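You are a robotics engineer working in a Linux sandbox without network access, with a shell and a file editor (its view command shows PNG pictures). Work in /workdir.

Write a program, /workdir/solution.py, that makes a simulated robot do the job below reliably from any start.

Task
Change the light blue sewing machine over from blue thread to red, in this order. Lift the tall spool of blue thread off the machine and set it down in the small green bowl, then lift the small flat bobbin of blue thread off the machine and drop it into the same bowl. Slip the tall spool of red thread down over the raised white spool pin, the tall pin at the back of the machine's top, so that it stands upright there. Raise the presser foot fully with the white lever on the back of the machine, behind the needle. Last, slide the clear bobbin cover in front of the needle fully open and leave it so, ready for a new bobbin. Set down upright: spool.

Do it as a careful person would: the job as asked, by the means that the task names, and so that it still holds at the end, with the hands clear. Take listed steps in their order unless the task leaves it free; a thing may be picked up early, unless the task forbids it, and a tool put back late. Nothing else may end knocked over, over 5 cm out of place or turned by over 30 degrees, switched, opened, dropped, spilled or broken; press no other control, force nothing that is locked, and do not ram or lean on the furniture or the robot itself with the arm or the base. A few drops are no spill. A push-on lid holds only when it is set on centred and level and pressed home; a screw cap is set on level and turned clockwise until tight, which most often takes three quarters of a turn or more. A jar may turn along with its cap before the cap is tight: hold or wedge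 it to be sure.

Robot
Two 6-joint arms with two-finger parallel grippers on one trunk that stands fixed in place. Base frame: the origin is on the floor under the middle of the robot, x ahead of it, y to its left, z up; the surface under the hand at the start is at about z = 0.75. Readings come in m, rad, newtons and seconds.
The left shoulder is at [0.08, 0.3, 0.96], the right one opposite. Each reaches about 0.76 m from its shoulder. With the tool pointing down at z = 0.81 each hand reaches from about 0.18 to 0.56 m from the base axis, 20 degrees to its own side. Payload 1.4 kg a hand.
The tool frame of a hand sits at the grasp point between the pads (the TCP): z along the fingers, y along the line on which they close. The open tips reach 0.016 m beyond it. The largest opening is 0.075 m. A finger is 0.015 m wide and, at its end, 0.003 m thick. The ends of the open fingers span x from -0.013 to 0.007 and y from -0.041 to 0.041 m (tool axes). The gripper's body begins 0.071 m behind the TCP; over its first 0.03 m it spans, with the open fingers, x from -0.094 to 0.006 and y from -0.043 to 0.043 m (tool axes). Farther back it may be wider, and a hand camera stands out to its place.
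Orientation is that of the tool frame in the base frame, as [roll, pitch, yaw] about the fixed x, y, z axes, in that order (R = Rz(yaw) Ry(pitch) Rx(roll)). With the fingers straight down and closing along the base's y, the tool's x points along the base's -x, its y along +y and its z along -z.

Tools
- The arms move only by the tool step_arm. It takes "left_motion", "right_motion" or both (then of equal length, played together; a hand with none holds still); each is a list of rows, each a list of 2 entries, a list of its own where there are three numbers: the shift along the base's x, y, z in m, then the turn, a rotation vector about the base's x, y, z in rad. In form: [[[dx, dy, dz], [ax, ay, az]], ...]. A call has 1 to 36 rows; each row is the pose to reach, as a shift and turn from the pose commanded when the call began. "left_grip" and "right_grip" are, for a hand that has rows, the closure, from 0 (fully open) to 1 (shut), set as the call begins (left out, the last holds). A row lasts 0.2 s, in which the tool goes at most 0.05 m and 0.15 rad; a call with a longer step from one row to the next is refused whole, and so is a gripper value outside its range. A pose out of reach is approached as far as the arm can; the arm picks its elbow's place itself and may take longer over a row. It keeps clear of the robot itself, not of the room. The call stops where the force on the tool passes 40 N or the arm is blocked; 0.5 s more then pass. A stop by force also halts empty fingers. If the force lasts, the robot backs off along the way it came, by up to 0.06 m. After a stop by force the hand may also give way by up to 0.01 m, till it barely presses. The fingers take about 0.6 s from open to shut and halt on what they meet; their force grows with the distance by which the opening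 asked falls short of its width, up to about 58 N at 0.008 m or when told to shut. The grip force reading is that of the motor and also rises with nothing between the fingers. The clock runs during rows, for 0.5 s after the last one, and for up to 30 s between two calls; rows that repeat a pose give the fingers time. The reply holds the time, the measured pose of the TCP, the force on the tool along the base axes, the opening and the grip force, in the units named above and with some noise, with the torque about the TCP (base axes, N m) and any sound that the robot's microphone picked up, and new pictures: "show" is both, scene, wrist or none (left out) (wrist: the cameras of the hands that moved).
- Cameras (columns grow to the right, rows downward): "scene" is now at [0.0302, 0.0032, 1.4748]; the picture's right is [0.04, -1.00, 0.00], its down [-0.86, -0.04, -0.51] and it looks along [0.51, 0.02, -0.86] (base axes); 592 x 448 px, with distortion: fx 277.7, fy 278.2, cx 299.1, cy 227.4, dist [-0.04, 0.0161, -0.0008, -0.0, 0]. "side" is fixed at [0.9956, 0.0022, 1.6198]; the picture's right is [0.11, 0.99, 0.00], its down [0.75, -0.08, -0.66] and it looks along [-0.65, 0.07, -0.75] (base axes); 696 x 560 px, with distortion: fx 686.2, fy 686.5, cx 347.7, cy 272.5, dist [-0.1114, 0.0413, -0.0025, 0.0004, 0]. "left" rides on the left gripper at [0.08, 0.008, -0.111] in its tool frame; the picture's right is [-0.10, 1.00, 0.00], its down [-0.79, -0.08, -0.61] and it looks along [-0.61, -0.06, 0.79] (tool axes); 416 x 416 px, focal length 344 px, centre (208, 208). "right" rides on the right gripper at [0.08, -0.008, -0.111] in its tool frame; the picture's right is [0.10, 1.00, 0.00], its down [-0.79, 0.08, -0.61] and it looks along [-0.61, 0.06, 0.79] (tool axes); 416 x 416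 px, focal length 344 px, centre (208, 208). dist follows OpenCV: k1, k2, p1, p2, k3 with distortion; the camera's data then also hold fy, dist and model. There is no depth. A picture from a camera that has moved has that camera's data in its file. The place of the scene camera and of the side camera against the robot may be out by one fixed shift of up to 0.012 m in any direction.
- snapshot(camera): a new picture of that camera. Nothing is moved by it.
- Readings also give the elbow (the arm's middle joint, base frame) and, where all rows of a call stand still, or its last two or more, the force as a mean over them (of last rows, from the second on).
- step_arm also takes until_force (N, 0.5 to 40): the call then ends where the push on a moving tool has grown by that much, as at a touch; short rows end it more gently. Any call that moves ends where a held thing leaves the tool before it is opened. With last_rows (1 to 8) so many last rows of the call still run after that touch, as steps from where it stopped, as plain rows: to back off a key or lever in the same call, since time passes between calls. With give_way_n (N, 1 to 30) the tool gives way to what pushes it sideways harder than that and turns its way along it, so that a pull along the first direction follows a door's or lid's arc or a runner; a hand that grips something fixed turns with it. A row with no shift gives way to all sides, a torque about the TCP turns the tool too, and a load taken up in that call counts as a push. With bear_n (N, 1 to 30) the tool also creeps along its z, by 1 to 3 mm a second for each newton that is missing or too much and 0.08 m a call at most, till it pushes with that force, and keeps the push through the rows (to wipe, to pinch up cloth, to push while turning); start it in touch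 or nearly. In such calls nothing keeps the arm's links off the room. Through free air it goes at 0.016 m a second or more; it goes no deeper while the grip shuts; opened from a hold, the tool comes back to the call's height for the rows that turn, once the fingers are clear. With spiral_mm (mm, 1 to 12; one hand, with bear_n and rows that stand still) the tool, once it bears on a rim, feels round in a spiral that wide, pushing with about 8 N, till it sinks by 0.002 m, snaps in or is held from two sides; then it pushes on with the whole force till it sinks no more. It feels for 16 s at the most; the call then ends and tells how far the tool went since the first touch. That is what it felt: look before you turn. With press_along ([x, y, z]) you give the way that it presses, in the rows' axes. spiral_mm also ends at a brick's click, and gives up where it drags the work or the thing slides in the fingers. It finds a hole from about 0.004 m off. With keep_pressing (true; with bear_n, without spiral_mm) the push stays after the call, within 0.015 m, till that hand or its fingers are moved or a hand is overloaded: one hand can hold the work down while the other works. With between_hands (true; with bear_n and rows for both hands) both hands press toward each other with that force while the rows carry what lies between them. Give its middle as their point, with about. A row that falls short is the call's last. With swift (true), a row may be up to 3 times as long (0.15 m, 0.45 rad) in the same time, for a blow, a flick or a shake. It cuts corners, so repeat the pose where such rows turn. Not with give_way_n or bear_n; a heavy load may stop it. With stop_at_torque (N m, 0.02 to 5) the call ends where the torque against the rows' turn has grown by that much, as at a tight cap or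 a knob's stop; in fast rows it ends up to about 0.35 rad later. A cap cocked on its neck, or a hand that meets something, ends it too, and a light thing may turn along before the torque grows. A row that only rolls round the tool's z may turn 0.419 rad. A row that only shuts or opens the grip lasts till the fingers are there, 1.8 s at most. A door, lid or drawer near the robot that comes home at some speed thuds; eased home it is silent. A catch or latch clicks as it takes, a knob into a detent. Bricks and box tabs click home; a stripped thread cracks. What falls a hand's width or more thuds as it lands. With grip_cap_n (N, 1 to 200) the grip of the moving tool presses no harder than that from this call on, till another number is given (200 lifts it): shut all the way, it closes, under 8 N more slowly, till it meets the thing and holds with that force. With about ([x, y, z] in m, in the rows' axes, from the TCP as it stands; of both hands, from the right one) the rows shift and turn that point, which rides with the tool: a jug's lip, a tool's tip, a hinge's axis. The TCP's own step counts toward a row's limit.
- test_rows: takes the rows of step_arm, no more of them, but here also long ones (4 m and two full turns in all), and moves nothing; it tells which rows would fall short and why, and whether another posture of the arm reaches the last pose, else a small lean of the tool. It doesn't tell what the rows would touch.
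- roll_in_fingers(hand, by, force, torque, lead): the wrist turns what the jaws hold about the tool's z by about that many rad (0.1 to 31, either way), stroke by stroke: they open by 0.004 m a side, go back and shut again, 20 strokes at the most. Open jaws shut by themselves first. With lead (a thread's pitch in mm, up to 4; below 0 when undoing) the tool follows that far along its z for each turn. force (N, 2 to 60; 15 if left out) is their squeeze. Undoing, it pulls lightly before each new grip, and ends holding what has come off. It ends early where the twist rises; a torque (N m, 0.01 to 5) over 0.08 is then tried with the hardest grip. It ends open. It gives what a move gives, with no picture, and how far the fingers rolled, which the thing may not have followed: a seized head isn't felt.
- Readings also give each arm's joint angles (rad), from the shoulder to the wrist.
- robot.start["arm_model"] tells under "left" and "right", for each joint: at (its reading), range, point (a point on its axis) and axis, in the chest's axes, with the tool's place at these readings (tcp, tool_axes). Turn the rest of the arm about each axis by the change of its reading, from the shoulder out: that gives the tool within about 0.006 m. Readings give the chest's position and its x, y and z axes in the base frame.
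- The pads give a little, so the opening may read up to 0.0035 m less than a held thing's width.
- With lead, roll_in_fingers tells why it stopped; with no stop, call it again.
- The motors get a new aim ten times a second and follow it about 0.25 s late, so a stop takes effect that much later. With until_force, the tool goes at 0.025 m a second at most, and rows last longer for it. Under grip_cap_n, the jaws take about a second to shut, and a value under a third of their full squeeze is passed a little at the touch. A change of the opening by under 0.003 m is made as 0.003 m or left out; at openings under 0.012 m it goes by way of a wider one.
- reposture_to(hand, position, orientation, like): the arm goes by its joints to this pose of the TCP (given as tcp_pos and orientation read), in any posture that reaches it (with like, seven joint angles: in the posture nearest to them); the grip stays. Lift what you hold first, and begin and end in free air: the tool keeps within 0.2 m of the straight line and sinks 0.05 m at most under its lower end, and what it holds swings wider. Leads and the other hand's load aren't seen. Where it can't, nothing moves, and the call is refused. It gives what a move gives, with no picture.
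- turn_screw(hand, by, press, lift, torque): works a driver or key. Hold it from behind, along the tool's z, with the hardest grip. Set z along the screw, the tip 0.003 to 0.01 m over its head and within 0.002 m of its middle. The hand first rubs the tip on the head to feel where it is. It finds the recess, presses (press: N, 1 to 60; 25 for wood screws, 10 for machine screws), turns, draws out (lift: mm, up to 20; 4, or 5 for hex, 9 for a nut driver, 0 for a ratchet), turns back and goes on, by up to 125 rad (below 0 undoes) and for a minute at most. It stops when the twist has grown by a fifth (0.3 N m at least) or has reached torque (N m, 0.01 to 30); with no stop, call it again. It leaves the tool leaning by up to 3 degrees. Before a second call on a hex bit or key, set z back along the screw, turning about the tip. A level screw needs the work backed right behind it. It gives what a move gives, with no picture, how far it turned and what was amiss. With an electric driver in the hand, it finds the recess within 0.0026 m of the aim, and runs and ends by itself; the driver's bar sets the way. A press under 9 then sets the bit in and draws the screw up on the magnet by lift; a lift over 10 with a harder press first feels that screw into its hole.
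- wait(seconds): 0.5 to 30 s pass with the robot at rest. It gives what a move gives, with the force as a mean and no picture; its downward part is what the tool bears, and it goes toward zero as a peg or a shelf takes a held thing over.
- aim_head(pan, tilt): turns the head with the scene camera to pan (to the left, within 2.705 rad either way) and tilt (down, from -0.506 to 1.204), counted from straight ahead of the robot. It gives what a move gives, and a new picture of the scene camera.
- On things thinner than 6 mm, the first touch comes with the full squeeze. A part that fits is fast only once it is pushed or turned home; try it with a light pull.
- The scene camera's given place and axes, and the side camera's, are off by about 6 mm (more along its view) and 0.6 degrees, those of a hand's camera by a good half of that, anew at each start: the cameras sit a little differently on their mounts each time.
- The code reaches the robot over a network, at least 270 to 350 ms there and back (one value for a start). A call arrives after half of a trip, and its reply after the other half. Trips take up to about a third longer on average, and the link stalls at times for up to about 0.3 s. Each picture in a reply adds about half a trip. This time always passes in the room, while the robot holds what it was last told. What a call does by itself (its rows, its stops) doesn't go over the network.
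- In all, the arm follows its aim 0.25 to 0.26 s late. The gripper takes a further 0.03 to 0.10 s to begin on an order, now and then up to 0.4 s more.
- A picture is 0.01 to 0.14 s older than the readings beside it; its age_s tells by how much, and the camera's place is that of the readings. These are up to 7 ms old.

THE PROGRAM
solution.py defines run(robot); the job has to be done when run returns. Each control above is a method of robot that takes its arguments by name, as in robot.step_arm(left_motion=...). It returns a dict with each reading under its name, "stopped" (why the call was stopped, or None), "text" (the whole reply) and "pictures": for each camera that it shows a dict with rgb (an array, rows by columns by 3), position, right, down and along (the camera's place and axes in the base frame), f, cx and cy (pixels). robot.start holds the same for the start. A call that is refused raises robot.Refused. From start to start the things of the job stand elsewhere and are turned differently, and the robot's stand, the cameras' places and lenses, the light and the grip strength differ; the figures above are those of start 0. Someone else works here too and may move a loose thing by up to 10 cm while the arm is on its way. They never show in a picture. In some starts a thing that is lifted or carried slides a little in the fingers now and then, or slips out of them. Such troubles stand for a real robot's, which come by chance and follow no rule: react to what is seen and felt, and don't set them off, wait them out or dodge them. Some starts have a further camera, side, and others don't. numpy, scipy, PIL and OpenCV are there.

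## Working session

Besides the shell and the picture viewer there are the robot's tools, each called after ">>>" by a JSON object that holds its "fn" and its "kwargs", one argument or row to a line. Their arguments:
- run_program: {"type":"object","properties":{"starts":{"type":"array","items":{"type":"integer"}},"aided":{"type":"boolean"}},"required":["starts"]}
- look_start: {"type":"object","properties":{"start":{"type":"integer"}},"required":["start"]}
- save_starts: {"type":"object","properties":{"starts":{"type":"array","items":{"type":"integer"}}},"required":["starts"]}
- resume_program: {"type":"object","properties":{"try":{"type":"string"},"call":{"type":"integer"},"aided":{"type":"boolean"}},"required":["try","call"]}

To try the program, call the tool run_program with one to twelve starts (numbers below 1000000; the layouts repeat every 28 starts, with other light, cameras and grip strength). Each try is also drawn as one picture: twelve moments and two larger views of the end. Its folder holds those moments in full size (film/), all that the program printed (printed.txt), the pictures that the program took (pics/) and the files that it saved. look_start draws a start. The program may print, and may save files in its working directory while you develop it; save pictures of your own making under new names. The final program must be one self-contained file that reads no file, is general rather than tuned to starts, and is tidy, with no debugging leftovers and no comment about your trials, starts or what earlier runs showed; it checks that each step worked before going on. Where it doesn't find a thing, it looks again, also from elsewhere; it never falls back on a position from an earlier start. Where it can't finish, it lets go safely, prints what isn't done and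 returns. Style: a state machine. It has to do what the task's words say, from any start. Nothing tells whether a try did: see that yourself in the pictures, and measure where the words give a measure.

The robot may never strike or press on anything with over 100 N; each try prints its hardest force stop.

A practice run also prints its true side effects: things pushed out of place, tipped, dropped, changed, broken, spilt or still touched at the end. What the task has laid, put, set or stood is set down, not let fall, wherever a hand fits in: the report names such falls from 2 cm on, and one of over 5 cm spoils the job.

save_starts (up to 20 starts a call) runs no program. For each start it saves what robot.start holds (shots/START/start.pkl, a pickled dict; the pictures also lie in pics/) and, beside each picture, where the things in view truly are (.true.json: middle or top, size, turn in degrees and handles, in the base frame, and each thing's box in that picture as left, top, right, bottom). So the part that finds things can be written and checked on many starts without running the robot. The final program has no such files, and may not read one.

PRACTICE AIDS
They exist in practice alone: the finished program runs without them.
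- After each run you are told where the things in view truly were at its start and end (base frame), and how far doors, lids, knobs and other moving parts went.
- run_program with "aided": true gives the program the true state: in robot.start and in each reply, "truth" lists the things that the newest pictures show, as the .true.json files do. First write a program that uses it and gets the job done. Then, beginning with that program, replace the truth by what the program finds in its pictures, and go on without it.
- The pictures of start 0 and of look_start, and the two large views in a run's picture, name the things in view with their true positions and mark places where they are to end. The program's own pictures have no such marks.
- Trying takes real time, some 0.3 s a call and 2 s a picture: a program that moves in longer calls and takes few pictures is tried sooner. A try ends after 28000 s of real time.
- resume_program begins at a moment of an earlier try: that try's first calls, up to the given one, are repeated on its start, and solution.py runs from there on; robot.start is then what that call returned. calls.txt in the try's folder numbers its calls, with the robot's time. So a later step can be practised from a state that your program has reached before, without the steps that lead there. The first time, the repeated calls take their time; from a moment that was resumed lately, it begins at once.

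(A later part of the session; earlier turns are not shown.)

```bash
cd /workdir && cat src/i_plan.py src/j_job.py | head -c 29500
```

```text
# ---------------------------------------------------------------- choosing how to hold a reel

Way = namedtuple('Way', 'cost tool')
SPINS = turned(np.arange(0, 360, 10))
REST_SPOTS = pose([mm(x, y, 236) for x, y in ((-52, -8), (-80, -8), (-98, -35), (-135, -40), (-165, -40))])
TABLE_SPOTS = pose([mm(x, y, 0) for x, y in ((-60, 90), (-170, 90), (-200, -150), (-20, -160))])


def lift_at(foot):
    """How far a reel has to rise to be free of the place where it rests."""
    on_top = place(foot)[2] > TOP - 10 * MM and length(place(foot) - place(PIN)) > 15 * MM
    return (30 if on_top else 60) * MM * UP


def before(tool):
    """Where the open hand stands before it reaches in for a grip, and after it has let go."""
    return shifted(tool @ pose(mm(0, 0, -42)), 6 * MM * UP)


def ways(arm, reel, feet, grips):
    """For each grip, the best way for the arm to take the reel from one of the poses `feet` or to leave it there."""
    tools = feet @ grips[:, None]
    stations = np.stack([before(tools), tools, shifted(tools, lift_at(feet[0]))], -3)
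    cost = arm.rate(stations, [reel.opening, 2 * reel.radius], [reel.name], (1.2 if reel is BOBBIN else 2.5) * MM)
    cost += np.maximum(place(feet)[:, 2] - place(feet)[:, 2].min(), 0) / (15 * MM) * (not is_lying(feet[0]))
    return Way(cost.min(1), tools[np.arange(len(grips)), cost.argmin(1)])


def alike(reel, foot):
    """The poses in which a reel fills the same space."""
    over = pose(2 * reel.middle) @ turned(180, ALONG)
    return np.concatenate([foot @ SPINS, foot @ over @ SPINS]) if is_lying(foot) else foot @ SPINS


def drop_spots(bowl):
    """Poses inside the bowl, round its middle, from which the bobbin may fall."""
    swing, height = grid((0, 70, -70), (26, 46, 62))
    beside = pose(-35 * MM * level(swing) + np.outer(height * MM, UP))
    return (bowl @ SPINS[::3, None] @ beside).reshape(-1, 4, 4)


# ---------------------------------------------------------------- the job

class State(Enum):
    """Each state is carried out by the Job's method of the same name, which returns the next one."""
    (SURVEY, NEXT_STEP, FIND, GRASP, CARRY, STAND_ON_TOP, STAND_IN_BOWL, DROP_IN_BOWL, CHECK_BOWL, SLIP_ON_PIN,
     RAISE_FOOT, OPEN_COVER, RECOVER, GIVE_UP, CLEAR_HANDS, END) = range(16)


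Step = namedtuple('Step', 'words start reel delivery')
STEPS = (Step('find the sewing machine', State.SURVEY, None, None),
         Step('stand the blue spool in the bowl', State.FIND, BLUE_SPOOL, State.STAND_IN_BOWL),
         Step('drop the blue bobbin into the bowl', State.FIND, BOBBIN, State.DROP_IN_BOWL),
         Step('slip the red spool over the spool pin', State.FIND, RED_SPOOL, State.SLIP_ON_PIN),
         Step('raise the presser foot', State.RAISE_FOOT, None, None),
         Step('slide the bobbin cover open', State.OPEN_COVER, None, None))


class Job:
    PATIENCE = 12                                    # so often a state may be entered for one step
    HOVER = 16 * MM                                  # the spool's height over the pin while it is being aimed

    def __init__(self, robot):
        self.robot = robot
        self.arms = [Arm(robot, side) for side in ('left', 'right')]
        self.arm = self.arms[0]                      # the one at work
        self.room = self.base = None
        self.places = {}
        self.cover = 0.0                             # how far it is open
        self.to_do = list(STEPS)

    def run(self):
        state, visits = State.NEXT_STEP, Counter()
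        while state is not State.END:
            visits[state, len(self.to_do)] += 1
            if visits[state, len(self.to_do)] > self.PATIENCE:
                state = State.GIVE_UP
            try:
                state = getattr(self, state.name.lower())()
            except (Trouble, self.robot.Refused) as trouble:
                print(f'{state.name}: {trouble}')
                state = {State.GIVE_UP: State.CLEAR_HANDS, State.CLEAR_HANDS: State.END}.get(state, State.RECOVER)
        for step in self.to_do:
            print(f'Not done: {step.words}.')

    @property
    def reel(self):
        return self.to_do[0].reel

    def step_done(self):
        print(f'Done: {self.to_do.pop(0).words}.')
        return State.NEXT_STEP

    def use(self, arm):
        arm.other.park()
        self.arm = arm

    def note(self, thing, foot):
        self.places[thing], self.room.solids[thing.name] = foot, thing.solid(foot)

    # ------------------------------------------------------------ searching

    def look(self):
        view = self.arm.look()
        view.hide(grid(*THREAD_GUIDE).T * MM, 0)
        if self.reel is BOBBIN:
            view.hide(apply(PIN, grid((-2.4, 2.4), (-2.4, 2.4), (0, 46)).T * MM), 1)
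        return view

    def overview(self, camera):
        """A picture from a camera that does not ride on a hand, with the arms out of its way."""
        for arm in self.arms:
            arm.park()
        return View(self.robot.snapshot(camera=camera)['pictures'][camera])

    def look_at(self, point, swing=0, elevation=40, distance=230 * MM):
        """A picture of a point by the arm at work or, if the other one is much nearer to it, by that one."""
        for arm in sorted(self.arms, key=lambda arm: length(point - arm.shoulder) - 0.15 * (arm is self.arm) - bool(arm.load)):
            try:
                self.use(arm)
                arm.face(point, arm.bearing(point) + swing, elevation, distance, below=20 if arm.load else 10)
                if not arm.load and arm.gap < 0.9 * arm.OPEN:
                    arm.set_gap(arm.OPEN)
                return self.look()
            except Trouble as trouble:
                print(trouble)

    def wide_views(self):
        for camera in ('scene', 'side'):
            if camera in self.robot.start['pictures']:
                view = self.overview(camera)
                view.camera = self.base @ view.camera
                yield view
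        for point in ((30, 110, 0), (-180, 110, 0), (-80, -30, 236), (-320, -40, 0), (-150, -190, 0), (50, -200, 0)):
            view = self.look_at(mm(*point), elevation=45, distance=0.36)
            if view:
                yield view

    def guesses(self, thing):
        """Places near the machine where the thing may be."""
        if thing in self.places:
            yield self.places[thing]
        for view in self.wide_views():
            yield from [foot for score, foot in spot(view, thing) if score > 0.25 and length(place(foot) - MIDDLE) < 0.5][:2]

    def sight(self, view, thing, guess, doubt):
        """The pose of the thing as the picture shows it at or near the guess, or None."""
        foot = recognise(view, thing, guess, doubt)
        floor = BOWL_FLOOR if thing is not BOWL and self.in_bowl(guess) else 0.0
        for score, other in spot(view, thing, floor) if foot is None else ():
            if foot is None and score > 0.5 and length(place(other) - place(guess)) < 0.15:
                foot = recognise(view, thing, other, 5)
        return foot

    def locate(self, thing):
        for guess in self.guesses(thing):
            view = self.look_at(apply(guess, thing.middle), distance=(280 if thing is BOWL else 220) * MM)
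            foot = self.sight(view, thing, guess, 7) if view else None
            if foot is not None:
                seats = [seat for seat in (PIN, WINDER) if length(place(seat) - place(foot)) < 5 * MM and not is_lying(foot)]
                return self.note(thing, seats[0] if seats else foot)
        raise Trouble(f'the {thing.name} is nowhere to be seen')

    def confirm(self, view, thing, doubt, must_show=True):
        """The thing's pose from a closer picture; it has to be still about where it was."""
        last = self.places[thing]
        foot = self.sight(view, thing, last, doubt)
        if foot is not None:
            self.note(thing, foot)
        elif not must_show or MACHINE.hides(apply(last, [thing.middle]), place(view.camera))[0]:
            return last
        if foot is None or length(place(foot) - place(last)) > 4 * doubt * MM or foot[:3, 2] @ last[:3, 2] < 0.9:
            raise Trouble(f'the {thing.name} is not where it was')
        return foot

    def opening_of(self, part, point, angles):
        """How far a moving part is open, by the first picture that shows it; `point` is given in the part's frame."""
        for swing, elevation in angles:
            view = self.look_at(apply(part.shut, point), swing, elevation, 200 * MM)
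            share = opening(view, part) if view else None
            if share is not None:
                return share
        return 0.0

    def in_bowl(self, foot):
        return BOWL in self.places and length(place(foot) - place(self.places[BOWL])) < 50 * MM

    # ------------------------------------------------------------ planning

    def destinations(self):
        if self.reel is BOBBIN:
            return drop_spots(self.places[BOWL])
        return (PIN if self.reel is RED_SPOOL else shifted(self.places[BOWL], BOWL_FLOOR * UP)) @ SPINS

    def costs(self, feet, so_far):
        """Adds to a table of costs, by arm and grip, what it takes to leave the reel at one of these poses."""
        total = so_far.copy()
        for arm, cost in zip(self.arms, total):
            cost[np.isfinite(cost)] += ways(arm, self.reel, feet, self.reel.grips[np.isfinite(cost)]).cost
        return total

    def detours(self):
        """For each rest spot, each arm and each grip: the cost of standing the reel there and delivering it afresh."""
        stand = np.array([self.costs(spot @ SPINS, np.zeros((2, len(self.reel.grips)))) for spot in REST_SPOTS])
        deliver = self.costs(self.destinations(), np.where(np.isfinite(stand).any(0), self.reel.insecurity, np.inf))
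        return stand, (stand + deliver).min((1, 2))

    def way_to(self, feet):
        """The best way to bring the load, as it is held, to one of these poses."""
        cost, tool = ways(self.arm, self.reel, feet, inv(self.arm.held)[None])
        return Way(cost[0], tool[0])

    # ------------------------------------------------------------ handling

    def feel_hold(self, view):
        """Measure how the load sits in the fingers: it lies midway between the pads, but may slide and swing there."""
        arm, reel = self.arm, self.reel
        axis = arm.held[:3, 2]
        guess = pose(place(arm.held) * [1, 0, 1]) @ turned(np.degrees(np.arctan2(axis[0], axis[2])), BACK)
        doubts = [carried(spread([shift, 0.25, shift], [0.35, turn, 0.1]), pose(place(inv(guess))[2] * UP))
                  for shift, turn in ((2, 4), (4, 9), (7, 18))]
        fit = max((Fit(view, reel.shape, inv(arm.camera) @ guess, doubt) for doubt in doubts), key=lambda fit: fit.merit)
        good = fit.count >= 10 and fit.share > 0.6
        arm.held = arm.camera @ fit.pose if good else arm.held
        return good

    def upright(self, spot, tool):
        """The tool pose nearest to `tool` at which the load stands upright on the spot."""
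        return pose(place(spot)) @ turned(heading_of((tool @ self.arm.held)[:3, 0])) @ inv(self.arm.held)

    def release(self, foot):
        arm = self.arm
        arm.let_go(self.reel.opening)
        self.note(self.reel, foot)
        arm.glide(before(arm.tool), 6 * MM, afresh=True)

    def set_down(self, spot, tool):
        tool = self.upright(spot, tool)
        self.arm.glide(shifted(tool, 8 * MM * UP))
        if self.arm.lower(shifted(tool, -1.5 * MM * UP), 2.5 * MM) > 12 * MM:
            raise Trouble(f'the {self.reel.name} does not get down')
        self.release(pose(np.r_[place(self.arm.tool @ self.arm.held)[:2], place(spot)[2]]))

    def put_on(self, spots, onward):
        """Stand the load on the spot that costs least, together with what follows from there."""
        options = [self.way_to(spot @ SPINS) for spot in spots]
        cost = np.array([way.cost for way in options]) + onward
        if np.isinf(cost.min()):
            raise Trouble(f'there is no place to stand the {self.reel.name}')
        spot, tool = spots[cost.argmin()], options[cost.argmin()].tool
        self.arm.go(shifted(tool, lift_at(spot)), 12 * MM)
        self.feel_hold(self.look())
        self.set_down(spot, tool)

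    def hover_over_bowl(self):
        """Bring the load over the bowl and look at both once more; returns the tool pose for letting go."""
        for near in (False, True):
            cost, tool = self.way_to(self.destinations())
            if np.isinf(cost):
                raise Trouble('the hand does not fit into the bowl')
            if near:
                return tool
            self.arm.go(shifted(tool, 60 * MM * UP))
            view = self.look()
            self.feel_hold(view)
            self.confirm(view, BOWL, 2.5)

    def lean(self):
        return np.degrees(np.arccos(min((self.arm.tool @ self.arm.held)[2, 2], 1)))

    def offset_from_pin(self):
        """Where the load's foot is from the pin's tip. Each hand camera tells it well across its line of sight."""
        arm = self.arm
        own, other = arm.look(), arm.other.look(beside_other=True)
        if not self.feel_hold(own):
            raise Trouble('the spool does not show in the fingers')
        foot = arm.tool @ arm.held
        fit = Fit(other, self.reel.shape, inv(other.camera) @ foot, spread(2.5, [1.5, 1.5, 0.1]))
        weights, total = np.zeros((3, 3)), np.zeros(3)
        for view, foot in [(own, foot)] + [(other, other.camera @ fit.pose)] * (fit.share > 0.5):
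            pin = Fit(view, BARE_PIN, inv(view.camera) @ PIN, spread(1.0, [0.3, 0.3, 0.01]))
            tip = apply(view.camera @ pin.pose if pin.share > 0.5 else PIN, PIN_TIP - place(PIN))
            sight = unit(tip - place(view.camera))
            weight = np.eye(3) - 0.98 * np.outer(sight, sight)
            weights, total = weights + weight, total + weight @ (place(foot) - tip)
        return np.linalg.solve(weights, total)

    def bring_fingertips(self, stations, awkward, touched):
        """Shut the hand that best works through one row of the stations, take it to the first, and return the row."""
        cost = np.array([arm.rate(stations, [0], [touched], 6 * MM) for arm in self.arms]) + awkward
        if np.isinf(cost.min()):
            raise Trouble('no hand gets there')
        side, row = np.unravel_index(cost.argmin(), cost.shape)
        self.use(self.arms[side])
        self.arm.set_gap(0)
        self.arm.go(stations[row, 0], 15 * MM)
        self.arm.look()
        return stations[row]

    # ------------------------------------------------------------ states

    def next_step(self):
        return self.to_do[0].start if self.to_do else State.CLEAR_HANDS

    def survey(self):
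        machine = find_machine(self.overview('scene'))
        if machine is None:
            raise Trouble('the machine is not in the picture')
        self.base = inv(machine)
        self.room = Room(self.base)
        self.note(BLUE_SPOOL, PIN)
        self.note(BOBBIN, WINDER)
        for arm, other in (self.arms, self.arms[::-1]):
            arm.move_in(self.room, self.base, other)
        for arm in self.arms[::-1]:
            self.use(arm)
            if not arm.calibrate():
                raise Trouble(f'the {arm.side} camera does not make out the machine')
        return self.step_done()

    def find(self):
        reel = self.reel
        if reel is not RED_SPOOL and BOWL not in self.places:
            self.locate(BOWL)
        self.locate(reel)
        foot = self.places[reel]
        there = foot is PIN if reel is RED_SPOOL else self.in_bowl(foot)
        return self.step_done() if there and (reel is BOBBIN or not is_lying(foot)) else State.GRASP

    def grasp(self):
        reel, foot = self.reel, self.places[self.reel]
        takes = [ways(arm, reel, alike(reel, foot), reel.grips) for arm in self.arms]
        take = np.array([way.cost for way in takes]) + reel.insecurity
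        cost = self.costs(self.destinations(), take)
        if cost.min() > 7:
            stand, onward = self.detours()
            cost = np.minimum(cost, take + (stand + onward[:, None, None]).min(0))
        if np.isinf(cost.min()):
            raise Trouble(f'no hand can take the {reel.name} where it is')
        side, grip = np.unravel_index(cost.argmin(), cost.shape)
        arm, hold = self.arms[side], inv(foot) @ takes[side].tool[grip]
        self.use(arm)
        arm.go(before(foot @ hold), 15 * MM)
        arm.set_gap(reel.opening)
        foot = self.confirm(self.look(), reel, 4)
        for _ in range(3):
            arm.glide(foot @ hold, 6 * MM)
            foot = self.confirm(self.look(), reel, 2.5, must_show=False)
            if length(place(inv(foot) @ arm.tool) - place(hold)) < 2 * MM:
                break
        arm.set_gap(0, grip_cap_n=25)
        if not arm.spans(reel):
            arm.set_gap(reel.opening)
            raise Trouble(f'the fingers missed the {reel.name}')
        arm.load, arm.held = reel, inv(arm.tool) @ foot @ hold @ inv(reel.grips[grip])
        del self.room.solids[reel.name]
        arm.glide(shifted(arm.tool, lift_at(foot)), 4 * MM)
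        return State.CARRY

    def carry(self):
        self.feel_hold(self.look())
        return self.to_do[0].delivery if np.isfinite(self.way_to(self.destinations()).cost) else State.STAND_ON_TOP

    def stand_on_top(self):
        self.put_on(REST_SPOTS, self.detours()[1])
        return State.FIND

    def stand_in_bowl(self):
        tool = self.hover_over_bowl()
        self.set_down(shifted(self.places[BOWL], BOWL_FLOOR * UP), tool)
        return State.FIND

    def drop_in_bowl(self):
        self.arm.glide(self.hover_over_bowl())
        self.release(self.places[BOWL])
        return State.CHECK_BOWL

    def check_bowl(self):
        for swing, elevation in ((0, 58), (45, 45), (-45, 45), (0, 35)):
            view = self.look_at(apply(self.places[BOWL], BOWL.middle), swing, elevation)
            spool = self.sight(view, BLUE_SPOOL, self.places[BLUE_SPOOL], 5) if view else None
            if spool is not None and not is_lying(spool) and blue_in_bowl(view, self.places[BOWL], spool) > 15 * MM ** 2:
                return self.step_done()
        return State.FIND

    def slip_on_pin(self):
        arm, helper = self.arm, self.arm.other
        seated = self.way_to(self.destinations()).tool
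        arm.go(self.upright(pose(PIN_TIP + self.HOVER * UP), seated), 15 * MM)
        heading = heading_of(seated[:3, 2]) + (85 if helper.side == 'right' else -85)
        helper.face(PIN_TIP, heading, 8, 210 * MM, 20 * MM)
        way = arm.dip_way(place(arm.held))[0]
        aim = self.upright(pose(PIN_TIP - self.HOVER * way), seated)
        for attempt in range(16):
            arm.settle(arm.posture_for(aim))
            offset = self.offset_from_pin()
            miss = offset + offset[2] * way
            if length(miss) < (0.55 + 0.03 * attempt) * MM and self.lean() < 2.5:
                break
            better = -max(0.9 / (attempt + 1), 0.35) * miss + 0.3 * (offset[2] - self.HOVER) * way
            aim = self.upright(shifted(aim @ arm.held, better), aim)
        else:
            raise Trouble('the spool does not come to rest over the pin')
        arm.dip(place(arm.held), offset[2] + 4 * MM)
        offset = self.offset_from_pin()
        if length(offset[:2]) > 2 * MM:
            raise Trouble('the spool missed the pin')
        seat = place(arm.tool @ arm.held) - offset + place(PIN) - PIN_TIP
        for _ in range(10):
            foot = arm.tool @ arm.held
            height = (place(foot) - seat)[2]
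            if height < 11 * MM:
                break
            arm.sink(pose(seat + max(height - 8 * MM, 8 * MM) * UP) @ turned(heading_of(foot[:3, 0])))
        else:
            raise Trouble('the spool does not get down on the pin')
        self.release(PIN)
        return State.FIND

    def raise_foot(self):
        heading, pitch, roll = grid(range(-140, -39, 10), range(-12, 25, 6), (-90, 90))
        under = hand_pose(apply(LEVER.shut, mm(0, 32, -41)), heading, pitch, roll) @ pose(mm(0, 0, -5))
        stations = np.stack([under @ pose(mm(0, 0, -35)), under, shifted(under, 50 * MM * UP)], 1)
        outside, under, raised = self.bring_fingertips(stations, (pitch / 15) ** 2 + ((heading + 90) / 40) ** 2, 'lever')
        self.arm.glide(under)
        self.look()
        self.arm.glide(raised, 4 * MM)
        self.arm.shove(8 * MM * UP)
        self.arm.glide(shifted(under, 25 * MM * UP), afresh=True)
        self.arm.glide(shifted(outside, 25 * MM * UP))
        if self.opening_of(LEVER, mm(0, 30, 5), ((0, 0), (-25, 10), (20, 20))) < 0.94:
            raise Trouble('the presser foot is not fully up')
        return self.step_done()

    def open_cover(self):
        lip = place(COVER.shut)
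        heading, pitch, roll = grid(range(-20, 131, 10), range(16, 50, 4), (-40, -20, 0, 20, 40))
        touch = hand_pose(lip + 10 * MM * BACK + self.cover * COVER.travel[:3], heading, pitch, roll) @ pose(-FINGERTIP)
        end = hand_pose(lip + COVER.travel[:3] - mm(0, 6, 12), heading, pitch, roll) @ pose(-FINGERTIP)
        stations = np.stack([shifted(touch, mm(0, -25, 20)), shifted(touch, 6 * MM * BACK), shifted(touch, 8 * MM * UP), end], 1)
        awkward = ((pitch - 26) / 20) ** 2 + ((heading - 80) / 60) ** 2 + (roll / 25) ** 2
        over = self.bring_fingertips(stations, awkward, 'bed')[2]
        arm = self.arm
        arm.glide(over)
        arm.glide(shifted(over, -12 * MM * UP), 3 * MM)
        arm.shove(-12 * MM * UP)
        arm.push((lip + COVER.travel[:3] - 2.5 * MM * BACK - apply(arm.tool, FINGERTIP)) * BACK, 28 * MM)
        arm.shove(20 * MM * UP)
        arm.glide(shifted(arm.tool, mm(0, -15, 20)), afresh=True)
        self.cover = self.opening_of(COVER, COVER.travel[:3], ((30, 30), (0, 25), (50, 40)))
        if self.cover < 0.93:
            raise Trouble('the cover is not fully open')
        return self.step_done()

    def recover(self):
        arm = self.arm
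        if self.room and arm.calibration and arm.is_cramped():
            arm.glide(shifted(arm.tool, 45 * MM * UP) if arm.load else before(arm.tool), 5 * MM, afresh=True)
        if not arm.load:
            return State.NEXT_STEP
        if self.reel is not RED_SPOOL:
            self.locate(BOWL)
        return State.CARRY

    def give_up(self):
        if self.arm.load:
            spots = np.r_[REST_SPOTS, TABLE_SPOTS]
            self.put_on(spots, np.zeros(len(spots)))
        return State.CLEAR_HANDS

    def clear_hands(self):
        for arm in (self.arm, self.arm.other):
            arm.park()
        return State.END


def run(robot):
    Job(robot).run()
```

```bash
cd /workdir && cat src/f_room.py src/g_arm.py
```

```text
# ---------------------------------------------------------------- keeping clear

def box(x, y, z):
    """The distance function of a box, given by its spans in mm."""
    low, high = np.transpose([x, y, z]) * MM

    def distance(points):
        out = np.abs(points - (low + high) / 2) - (high - low) / 2
        return length(np.maximum(out, 0)) + np.minimum(out.max(-1), 0)
    return distance


def post(foot, radius, height):
    """The distance function of a cylinder that stands on the pose `foot`; sizes in mm."""
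    def distance(points):
        p = apply(inv(foot), points)
        out = np.stack([length(p[..., :2]) - radius * MM, np.abs(p[..., 2] - height * MM / 2) - height * MM / 2], -1)
        return length(np.maximum(out, 0)) + np.minimum(out.max(-1), 0)
    return distance


def dish(foot):
    """The distance function of the bowl's wall."""
    def distance(points):
        p = apply(inv(foot), points)
        p = np.stack([length(p[..., :2]), p[..., 2]], -1)[..., None, :]
        a, way = BOWL_WALL[:-1] * MM, np.diff(BOWL_WALL, axis=0) * MM
        return length(p - a - np.clip(dot(p - a, way) / dot(way, way), 0, 1)[..., None] * way).min(-1) - 2 * MM
    return distance


class Room:
    """What the arms keep clear of, by name, in the machine's frame."""

    FAR = 100 * MM

    def __init__(self, base):
        plate = box((-150, 165), (-420, 420), (800, 865))
        mast = box((-100, 0), (-50, 50), (800, 1600))
        self.solids = {
            'table': lambda points: points[..., 2],
            'clutter': lambda points: points[..., 2] - 40 * MM,
            'plate': lambda points: plate(apply(inv(base), points)),
            'mast': lambda points: mast(apply(inv(base), points)),
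            'top': box((-198, 59), (-79, 19), (162, 236)),
            'head': box((-198, -110), (-71, 19), (126, 170)),
            'pillar': box((-30, 59), (-79, 19), (0, 170)),
            'bed': box((-214, 60), (-80, 20), (0, 67)),
            'foot': box((-208, 60), (-88, 23), (0, 41)),
            'needle': box((-163, -135), (-42, 0), (67, 126)),
            'stitch dial': box((-103, -52), (-95, -79), (172, 223)),
            'tension dial': box((-140, -126), (-85, -79), (190, 218)),
            'reverse lever': box((-7, 17), (-97, -79), (90, 112)),
            'handwheel': box((59, 84), (-62, 2), (158, 222)),
            'plugs': box((59, 100), (-65, 0), (0, 110)),
            'thread guide': box(*THREAD_GUIDE),
            'lever': box((-159, -139), (19, 62), (120, 172)),
            'pin': post(PIN, 2.85, 46.2),
            'pin cap': post(pose(PIN_TIP - 5 * MM * UP), 6, 9),
            'spindle': post(WINDER, 3, 17),
            'knob': post(KNOB, 7.5, 14),
        }

    def clearances(self, centres, radii, ignore=()):
        """For each solid, its least distance from each set of balls; beyond `FAR` it is only a lower bound."""
        centres = np.asfortranarray(centres)
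        low, high = centres.reshape(-1, *centres.shape[-2:]).min(0), centres.reshape(-1, *centres.shape[-2:]).max(0)
        least = []
        for solid in (solid for name, solid in self.solids.items() if name not in ignore):
            near = solid((low + high) / 2) - length(high - low) / 2 - radii < self.FAR
            least.append((solid(centres[..., near, :]) - radii[near]).min(-1, initial=self.FAR))
        return np.stack(least, -1)


def finger_points():
    """Points on a finger, with y counted outward from its pad."""
    sections = np.array([(-71, -70, 24), (-45, -47, 19), (-15, -28, 6), (1, -17.3, 4.5), (15.2, -4.6, 3)])
    points = []
    for z in (15.2, 12, 8, 4, 0, -4, -8, -12, -16, -20, -25, -32, -43, -57, -71):
        top, thickness = (np.interp(z, sections[:, 0], column) for column in sections.T[1:])
        points += [(x, y, z) for x in np.linspace(top, 6.5, 3) for y in (0, thickness)]
    return np.array(points)


def hand_balls(gaps, camera):
    """Centres in the tool frame, and radii, of balls that fill a hand, opened by each of the gaps, and its camera."""
    fingers = [on_finger(finger_points(), side, gap) * MM for side in (-1, 1) for gap in gaps]
    body = grid((-82, -56, -31, -6), (-33, -11, 11, 33), (-86,)).T * MM
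    motor = grid((-44,), (0,), (-120, -145, -170)).T * MM
    cube = apply(camera, grid((-12.5, 12.5), (-12.5, 12.5), (-25, 0)).T * MM)
    stalk = np.linspace(mm(-10, 0, -130), cube.mean(0), 5)
    parts = [(np.concatenate(fingers), 0), (body, 15), (motor, 36), (cube, 0), (stalk, 12.5)]
    return np.concatenate([p for p, _ in parts]), np.concatenate([np.full(len(p), r * MM) for p, r in parts])


def hand_hulls(gap, camera):
    """The corners, in the tool frame, of convex pieces that make up a hand; the camera's arm comes last."""
    hulls = [grid((-94, 7), (-75, 75), (-100, -68)).T * MM]
    for side in (-1, 1):
        finger = on_finger(np.r_[finger_points(), FINGER_OUTLINE], side, gap)
        hulls += [finger[(finger[:, 2] > low) & (finger[:, 2] < high)] * MM for low, high in ((-21, 16), (-47, -14), (-72, -39))]
    return hulls + [np.r_[apply(camera, grid((-15, 15), (-15, 15), (-27, 2)).T * MM), grid((0,), (-8, 8), (-120, -140)).T * MM]]


def arm_balls(joints):
    """Centres and radii of balls along the forearm and the wrist."""
    shares = np.linspace(0, 1, 6)[:, None]
    forearm = joints[..., 2:3, :] * (1 - shares) + joints[..., 3:4, :] * shares
    return np.concatenate([forearm, joints[..., 4:5, :]], -2), np.full(7, 45 * MM)


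# ---------------------------------------------------------------- an arm

class Trouble(Exception):
    """A step could not be carried out."""


class Arm:
    """Moves one arm in the machine's frame, and looks through its camera."""

    LAG = np.array([6, 12, 9, 5, 5, 5]) * 1e-3       # by so much each joint trails its command
    PLAY = np.array([2.8, 0, 0, 0, 0, 0]) * 1e-3     # the first joint has no weight on it to take up its play
    SHAKE = np.outer([.75, -.65, .55, -.45, .37, -.28, .15, 0], [10, 35, -28, 25, 18, 18]) * 1e-3
    SHOULDER, PLANAR = np.eye(6)[1], np.eye(6)[1:4]
    SETTLING = 0.6 * DEGREE                          # the most that a link's deflection changes in a row
    OPEN, SPAN = 75 * MM, 0.58                       # the widest gap; the wrist's farthest distance from the shoulder

    def __init__(self, robot, side):
        self.robot, self.side = robot, side
        start = robot.start
        self.chain = Chain(start['arm_model'][side], pose(start['chest position'], np.transpose(start['chest axes'])))
        self.q = self.chain.rest
        self._read(start)
        self.command = self.reading
        self.calibration = self.room = self.other = None
        self.load = self.held = None                 # the thing in the hand, and its pose in the tool frame
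        parked = hand_pose((0.28, 0.3 if side == 'left' else -0.3, 1.05), 0, 50)
        self.parked = self.chain.solve(parked, self.chain.rest)[0]
        view = View(start['pictures'][side])
        guess = inv(view.camera) @ self.reading
        fit = Fit(view, fingers_shape(self.gap), guess, carried(spread([2, 2, 4], 0.2), inv(guess)))
        self.camera = inv(fit.pose if fit.share > 0.5 else guess)

    def move_in(self, room, base, other):
        self.room, self.calibration, self.other = room, Calibration(self.chain, base), other

    @property
    def tool(self):
        return self.calibration.tool(self.q)

    @property
    def shoulder(self):
        return self.calibration.joints(self.q)[1]

    def _read(self, reply):
        value = lambda name: np.array(reply[f'{self.side}_{name}'], float)
        self.reading = pose(value('tcp_pos'), Rotation.from_euler('xyz', value('orientation')).as_matrix())
        self.motors = self.chain.sharpened(value('joint angles')[self.chain.used], self.reading)
        self.q = np.clip(self.q, self.motors - self.PLAY, self.motors + self.PLAY)
        self.gap = float(value('finger_gap'))

    # ------------------------------------------------------------ moving

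    def _send(self, commands, **options):
        rows = difference(commands, self.command)
        reply = self.robot.step_arm(**{f'{self.side}_motion': rows.reshape(-1, 2, 3).tolist()}, **options)
        self._read(reply)
        self.command = self.reading if reply['stopped'] else commands[-1]
        if self.load and not self.spans(self.load):
            lost, self.load = self.load, None
            raise Trouble(f'the {lost.name} slipped out of the fingers')
        return reply

    def _play(self, commands):
        """Send the commanded poses in rows that are short enough. Tells whether nothing stopped the arm."""
        rows = [self.command]
        for command in commands:
            count = self._rows_for(rows[-1], command, 45 * MM, 0.14)
            rows += list(between(rows[-1], command, np.arange(1, count + 1) / count))
        return not any(self._send(np.array(rows[i:i + 36]))['stopped'] for i in range(1, len(rows), 36))

    @staticmethod
    def _rows_for(A, B, shift, turn):
        step = difference(A, B)
        return int(max(length(step[:3]) / shift, length(step[3:]) / turn)) + 1

    def follow(self, postures, afresh=False):
        """Go through the postures, one a row, leading each joint by its lag. Tells whether nothing stopped the arm."""
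        postures = self._unhurried(postures)
        lag = self.chain.solve(self.command, self.q, limited=False)[0] - self.q
        lag = np.clip(lag, -self.LAG, self.LAG) if afresh else lag
        leads = []
        for step in np.diff(np.r_[[self.q], postures], axis=0):
            way = np.sign(step) * (np.abs(step) > 3e-4)
            ahead = np.maximum(way * lag, -self.LAG)
            lag = np.where(way, way * np.maximum(ahead, np.minimum(ahead + 2 * np.abs(step), self.LAG)), lag)
            leads.append(lag)
        before = postures[np.abs(postures[:, 0] - postures[-1, 0]) > 3 * self.PLAY[0]]
        self.q = before[-1] if len(before) else self.q
        return self._play(self.chain.forward(postures + leads)[0][[*range(len(leads)), -1]])

    def _unhurried(self, postures):
        """The same way with rows put in wherever the links would not settle as fast as the motors move."""
        if self.calibration is None:
            return postures
        way = np.r_[[self.q], postures]
        counts = np.abs(np.diff(self.calibration.deflection(way), axis=0)).max(1) // self.SETTLING + 1
        return np.concatenate([np.linspace(a, b, int(n) + 1)[1:] for a, b, n in zip(way, postures, counts)])

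    def sweep(self, start, end):
        """Postures on the joints' straight way, a row apart."""
        tools = self.chain.forward(np.linspace(start, end, 5))[0]
        steps = difference(tools[1:], tools[:-1])
        count = int(4 * max(length(steps[:, :3]).max() / (32 * MM), length(steps[:, 3:]).max() / 0.11)) + 1
        return np.linspace(start, end, count + 1)[1:]

    def settle(self, goal):
        """Shake the joints free of their friction, ever more gently, so that they come to rest at a posture nearby."""
        if self._play(self.chain.forward(goal + self.SHAKE)[0]):
            self.q, self.command = self.motors, between(self.command, self.reading, [0.6])[0]

    def travel(self, goal, margin=25 * MM):
        """Go to a posture, round whatever is in the way."""
        for _ in range(3):
            stops = [self.q, *self._route(goal, margin), goal]
            way = [self.sweep(a, b) for a, b in zip(stops, stops[1:]) if length(a - b) > 1e-6]
            if not way or self.follow(np.concatenate(way), afresh=True):
                return
        raise Trouble(f'the {self.side} arm is stopped on its way')

    def park(self):
        if np.abs(self.q - self.parked).max() > 0.05:
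            if self.room:
                self.travel(self.parked)
            else:
                self.follow(self.sweep(self.q, self.parked))

    def go(self, target, margin=20 * MM):
        """Travel to a pose in free air and come to rest there."""
        goal = self.posture_for(target)
        self.travel(goal, margin)
        self.settle(goal)

    def glide(self, target, step=8 * MM, afresh=False):
        """Go straight to a pose, by `step` a row, as far as the arm reaches."""
        for _ in range(2):
            count = self._rows_for(self.tool, target, step, step / 0.15)
            way = between(self.tool, target, np.arange(1, count + 1) / count)
            postures = self.calibration.solve(way, self.q)[0]
            postures = postures[self.calibration.slack(postures) > -0.08]
            if not len(postures) or self.follow(postures, afresh):
                return
        raise Trouble(f'the {self.side} hand is stopped')

    def lower(self, target, within):
        """Come down on a pose from above, until the hand is within that height of it or bears on something."""
        height = np.inf
        for _ in range(4):
            last, height = height, (place(self.tool) - place(target))[2]
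            if height < within or last - height < 0.5 * MM:
                break
            self.glide(target, 3 * MM)
        return (place(self.tool) - place(target))[2]

    def dip_way(self, point):
        """How a point on the hand moves, for each metre that it sinks, when the shoulder alone lowers the arm."""
        moved = apply(self.calibration.tool(self.q + 1e-3 * self.SHOULDER), point) - apply(self.tool, point)
        return moved / -moved[2], 1e-3 / -moved[2]

    def dip(self, point, depth):
        """Lower a point on the hand by the shoulder alone; the other joints stay where their friction holds them."""
        height = apply(self.tool, point)[2] - depth
        for _ in range(3):
            depth = apply(self.tool, point)[2] - height
            if depth > 1.5 * MM:
                steps = np.linspace(0, depth, int(depth / (2.5 * MM)) + 2)[1:]
                self.follow(self.q + np.outer(steps * self.dip_way(point)[1], self.SHOULDER))

    def sink(self, target):
        """Take the load toward a pose within the arm's own plane; the joints that would swing it aside stay at rest."""
        foot, weights = self.tool @ self.held, np.repeat([1, 0.03], 3)
        moves = difference(self.calibration.tool(self.q + 1e-3 * self.PLANAR) @ self.held, foot) / 1e-3
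        step = np.linalg.lstsq((moves * weights).T, difference(target, foot) * weights, rcond=None)[0] @ self.PLANAR
        self.follow(self.q + np.outer(np.linspace(0.25, 1, 4), step))

    def shove(self, shift, step=4 * MM):
        """Shift the command, whether the hand can follow or not: the soft joints turn what it lacks into a push."""
        count = int(length(shift) / step) + 1
        shift = axes(self.calibration.base).T @ shift
        return self._play(shifted(self.command, np.outer(np.r_[np.arange(1, count + 1) / count, 1], shift)))

    def push(self, shift, spare):
        """Move the hand against whatever resists, with the command running ahead by no more than `spare`."""
        way, goal, left = unit(shift), place(self.tool) + shift, length(shift) + spare
        while left > MM and (goal - place(self.tool)) @ way > 0:
            step = min(max((goal - place(self.tool)) @ way, 4 * MM), left)
            self.shove(step * way)
            left -= step

    def set_gap(self, gap, **options):
        closure = float(np.clip(1 - gap / self.OPEN, 0, 1))
        self._send(self.command[None], **{f'{self.side}_grip': closure}, **options)

    def spans(self, thing):
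        """Whether the fingers stand as far apart as the thing is wide."""
        return -5 * MM < self.gap - 2 * thing.radius < 4 * MM

    def let_go(self, gap):
        self.load = None
        self.set_gap(gap)

    # ------------------------------------------------------------ planning

    def posture_for(self, target):
        for start in (self.q, self.chain.rest):
            q, reached = self.calibration.solve(target, start)
            if reached:
                return q
        raise Trouble(f'the place is out of the {self.side} arm\'s reach')

    def _balls(self, q, gaps):
        centres, radii = hand_balls(gaps, self.camera)
        links, link_radii = arm_balls(self.calibration.joints(q))
        return np.concatenate([apply(self.calibration.tool(q), centres), links], -2), np.r_[radii, link_radii]

    def _bulk(self, q):
        """Centres and radii of a few balls that hold the forearm and the hand with room to spare."""
        links, radii = arm_balls(self.calibration.joints(q))
        hand = apply(self.calibration.tool(q), [mm(0, 0, -15), mm(-40, 0, -85), mm(-40, 0, -150), place(self.camera)])
        return np.concatenate([links, hand], -2), np.r_[radii + 10 * MM, mm(50, 70, 50, 30)]

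    def clearances(self, q):
        """At each posture, the least distance of the arm and its load from each solid and from the other arm."""
        centres, radii = self._balls(q, [self.gap])
        if self.load:
            axis = np.outer([0.2, 0.5, 0.8], 2 * self.load.middle)
            centres = np.concatenate([centres, apply(self.calibration.tool(q) @ self.held, axis)], -2)
            radii = np.r_[radii, np.full(3, 1.1 * self.load.radius)]
        (mine, my_radii), (others, other_radii) = self._bulk(q), self.other._bulk(self.other.q)
        apart = (length(mine[..., None, :] - others) - other_radii - my_radii[:, None]).min((-1, -2))
        return np.concatenate([self.room.clearances(centres, radii), apart[..., None]], -1)

    def is_cramped(self):
        return self.room.clearances(*self._balls(self.q, [self.gap]), ['clutter']).min() < 15 * MM

    def rate(self, tools, gaps, ignore=(), margin=3 * MM):
        """The cost of working through each row of tool poses; infinite where the arm cannot reach or does not fit."""
        cost = np.full(tools.shape[:-3], np.inf)
        hopeful = (length(apply(tools, mm(0, 0, -185)) - self.shoulder) < self.SPAN) & (place(tools @ self.camera)[..., 2] > 0)
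        left = np.array(hopeful.all(-1))
        if left.any():
            q, reached = self.calibration.solve(tools[left], self.chain.rest)
            left[left], q = reached.all(-1), q[reached.all(-1)]
        if left.any():
            clear = np.concatenate([self.room.clearances(*self._balls(some, gaps), (*ignore, 'clutter')).min((-1, -2))
                                    for some in np.array_split(q, len(q) // 100 + 1)])
            tight = 0.15 / (self.calibration.slack(q).min(-1) + 0.02) + 2.5 / np.maximum(clear / margin - 0.6, 0.4)
            cost[left] = np.where(clear > margin, tight, np.inf)
        return cost

    def _is_free(self, start, end, margin):
        """Whether the joints' straight way keeps `margin` clear of each solid, or as clear as its ends do."""
        tools = self.chain.forward(np.array([start, end]))[0]
        way = np.linspace(start, end, self._rows_for(*tools, 12 * MM, 0.06) + 2)
        clear = self.clearances(way)
        gone = np.r_[0, np.cumsum(length(np.diff(place(self.chain.forward(way)[0]), axis=0)))][:, None]
        eased = np.minimum(clear[0] + 0.15 * gone, clear[-1] + 0.15 * (gone[-1] - gone))
        return np.all(clear >= np.minimum(margin, eased - 2 * MM))

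    def _route(self, goal, margin):
        """Postures to go by: none if the way is free, or else the cheapest of some raised and drawn-back ones."""
        if self._is_free(self.q, goal, margin):
            return []
        vias = []
        for end, q in zip(self.calibration.tool(np.array([self.q, goal])), (self.q, goal)):
            rise, retreat, aside = grid((0, 40, 100, 180, 280), (0, 50, 120, 200), (-80, 0, 80)) * MM
            backward = -unit((end[:3, 2] - 0.3 * end[:3, 0]) * [1, 1, 0])
            shifts = np.outer(rise, UP) + np.outer(retreat, backward) + np.outer(aside, np.cross(UP, backward))
            postures, reached = self.calibration.solve(shifted(end, shifts), q)
            postures = np.r_[postures[reached], [self.parked]]
            vias.append([q] + list(postures[self.clearances(postures).min(-1) > margin]))
        cost = lambda *way: length(np.diff(way, axis=0) * [2, 2, 1.5, 1, 1, 0.5]).sum()
        known = {}

        def is_free(a, b):
            key = a.tobytes() + b.tobytes()
            if key not in known:
                known[key] = self._is_free(a, b, margin)
            return known[key]
        for a, b in sorted(itertools.product(*vias), key=lambda via: cost(self.q, *via, goal)):
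            if len(known) < 500 and is_free(self.q, a) and is_free(b, goal) and is_free(a, b):
                return [a, b]
        raise Trouble(f'the {self.side} arm finds no free way')

    # ------------------------------------------------------------ looking

    def picture(self, beside_other=False):
        """A picture taken at rest, without the hand itself and, if asked, without the other hand."""
        view = View(self._send(self.command[None], show='wrist')['pictures'][self.side])
        view.camera = self.tool @ self.camera
        for hull in hand_hulls(self.gap, self.camera)[:-1]:
            view.hide(apply(self.tool, hull), 2)
        for hull in hand_hulls(self.other.gap, self.other.camera) if beside_other else ():
            view.hide(apply(self.other.tool, hull), 4)
        return view

    def correct(self, view):
        """Fit the machine in a picture just taken and learn from it. Tells whether the fit was good."""
        doubt = carried(2 * self.calibration.doubt(self.q) + spread(0.7, 0.15), self.tool)
        fit = Fit(view, MACHINE, inv(view.camera), doubt)
        good = fit.count >= 40 and fit.share > 0.55
        if good:
            tool = inv(self.camera @ fit.pose)
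            noise = np.linalg.inv(fit.information + np.linalg.inv(spread(50, 10)))
            self.calibration.learn(self.q, tool, carried(noise, inv(tool)))
            view.camera = self.tool @ self.camera
        return good

    def look(self, beside_other=False):
        view = self.picture(beside_other)
        self.correct(view)
        return view

    def face(self, point, heading, elevation, distance, margin=30 * MM, below=10, roll=0):
        """Bring the camera as near as it can come to this view of a point, `below` degrees under the picture's middle."""
        swing, rise, farther = grid(range(-60, 61, 10), range(-21, 31, 7), (-40, 0, 40, 90, 150, 230))
        sights = hand_pose(point, heading + swing, elevation + rise, roll) @ pose(-np.outer(distance + farther * MM, UP))
        tools = sights @ turned(90) @ turned(-below, ALONG) @ inv(self.camera)
        cost = (swing / 15) ** 2 + (rise / 10) ** 2 + (farther / 50) ** 2
        cost += self.rate(tools[:, None], [self.gap], ('plate', 'mast'), margin)
        if not MACHINE.solid(point):
            cost[MACHINE.hides(np.tile(point, (len(cost), 1)), place(sights))] = np.inf
        for best in np.argsort(cost)[:np.isfinite(cost).sum()]:
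            if self.clearances(self.posture_for(tools[best])).min() > 25 * MM:
                return self.go(tools[best], 25 * MM)
        raise Trouble(f'the {self.side} arm finds no place to look from')

    def bearing(self, point):
        return heading_of(point - self.shoulder)

    def calibrate(self):
        """Look at the machine from several sides, from far off at first. Tells whether enough of the views served."""
        outward = np.sign(self.bearing(MIDDLE) + (20 if self.side == 'right' else -20))
        views = ((5, 28, 420, 0), (35, 18, 340, 12), (-10, 35, 340, -12), (15, 8, 300, 0), (25, 30, 400, 0), (0, 15, 380, 8))
        for swing, elevation, distance, roll in views:
            count = len(self.calibration.postures)
            if count < 4:
                self.face(MIDDLE, self.bearing(MIDDLE) + outward * swing, elevation, distance * MM,
                          (90, 55, 45, 40)[count] * MM, 3, roll)
                self.look()
        return len(self.calibration.postures) >= 3
```

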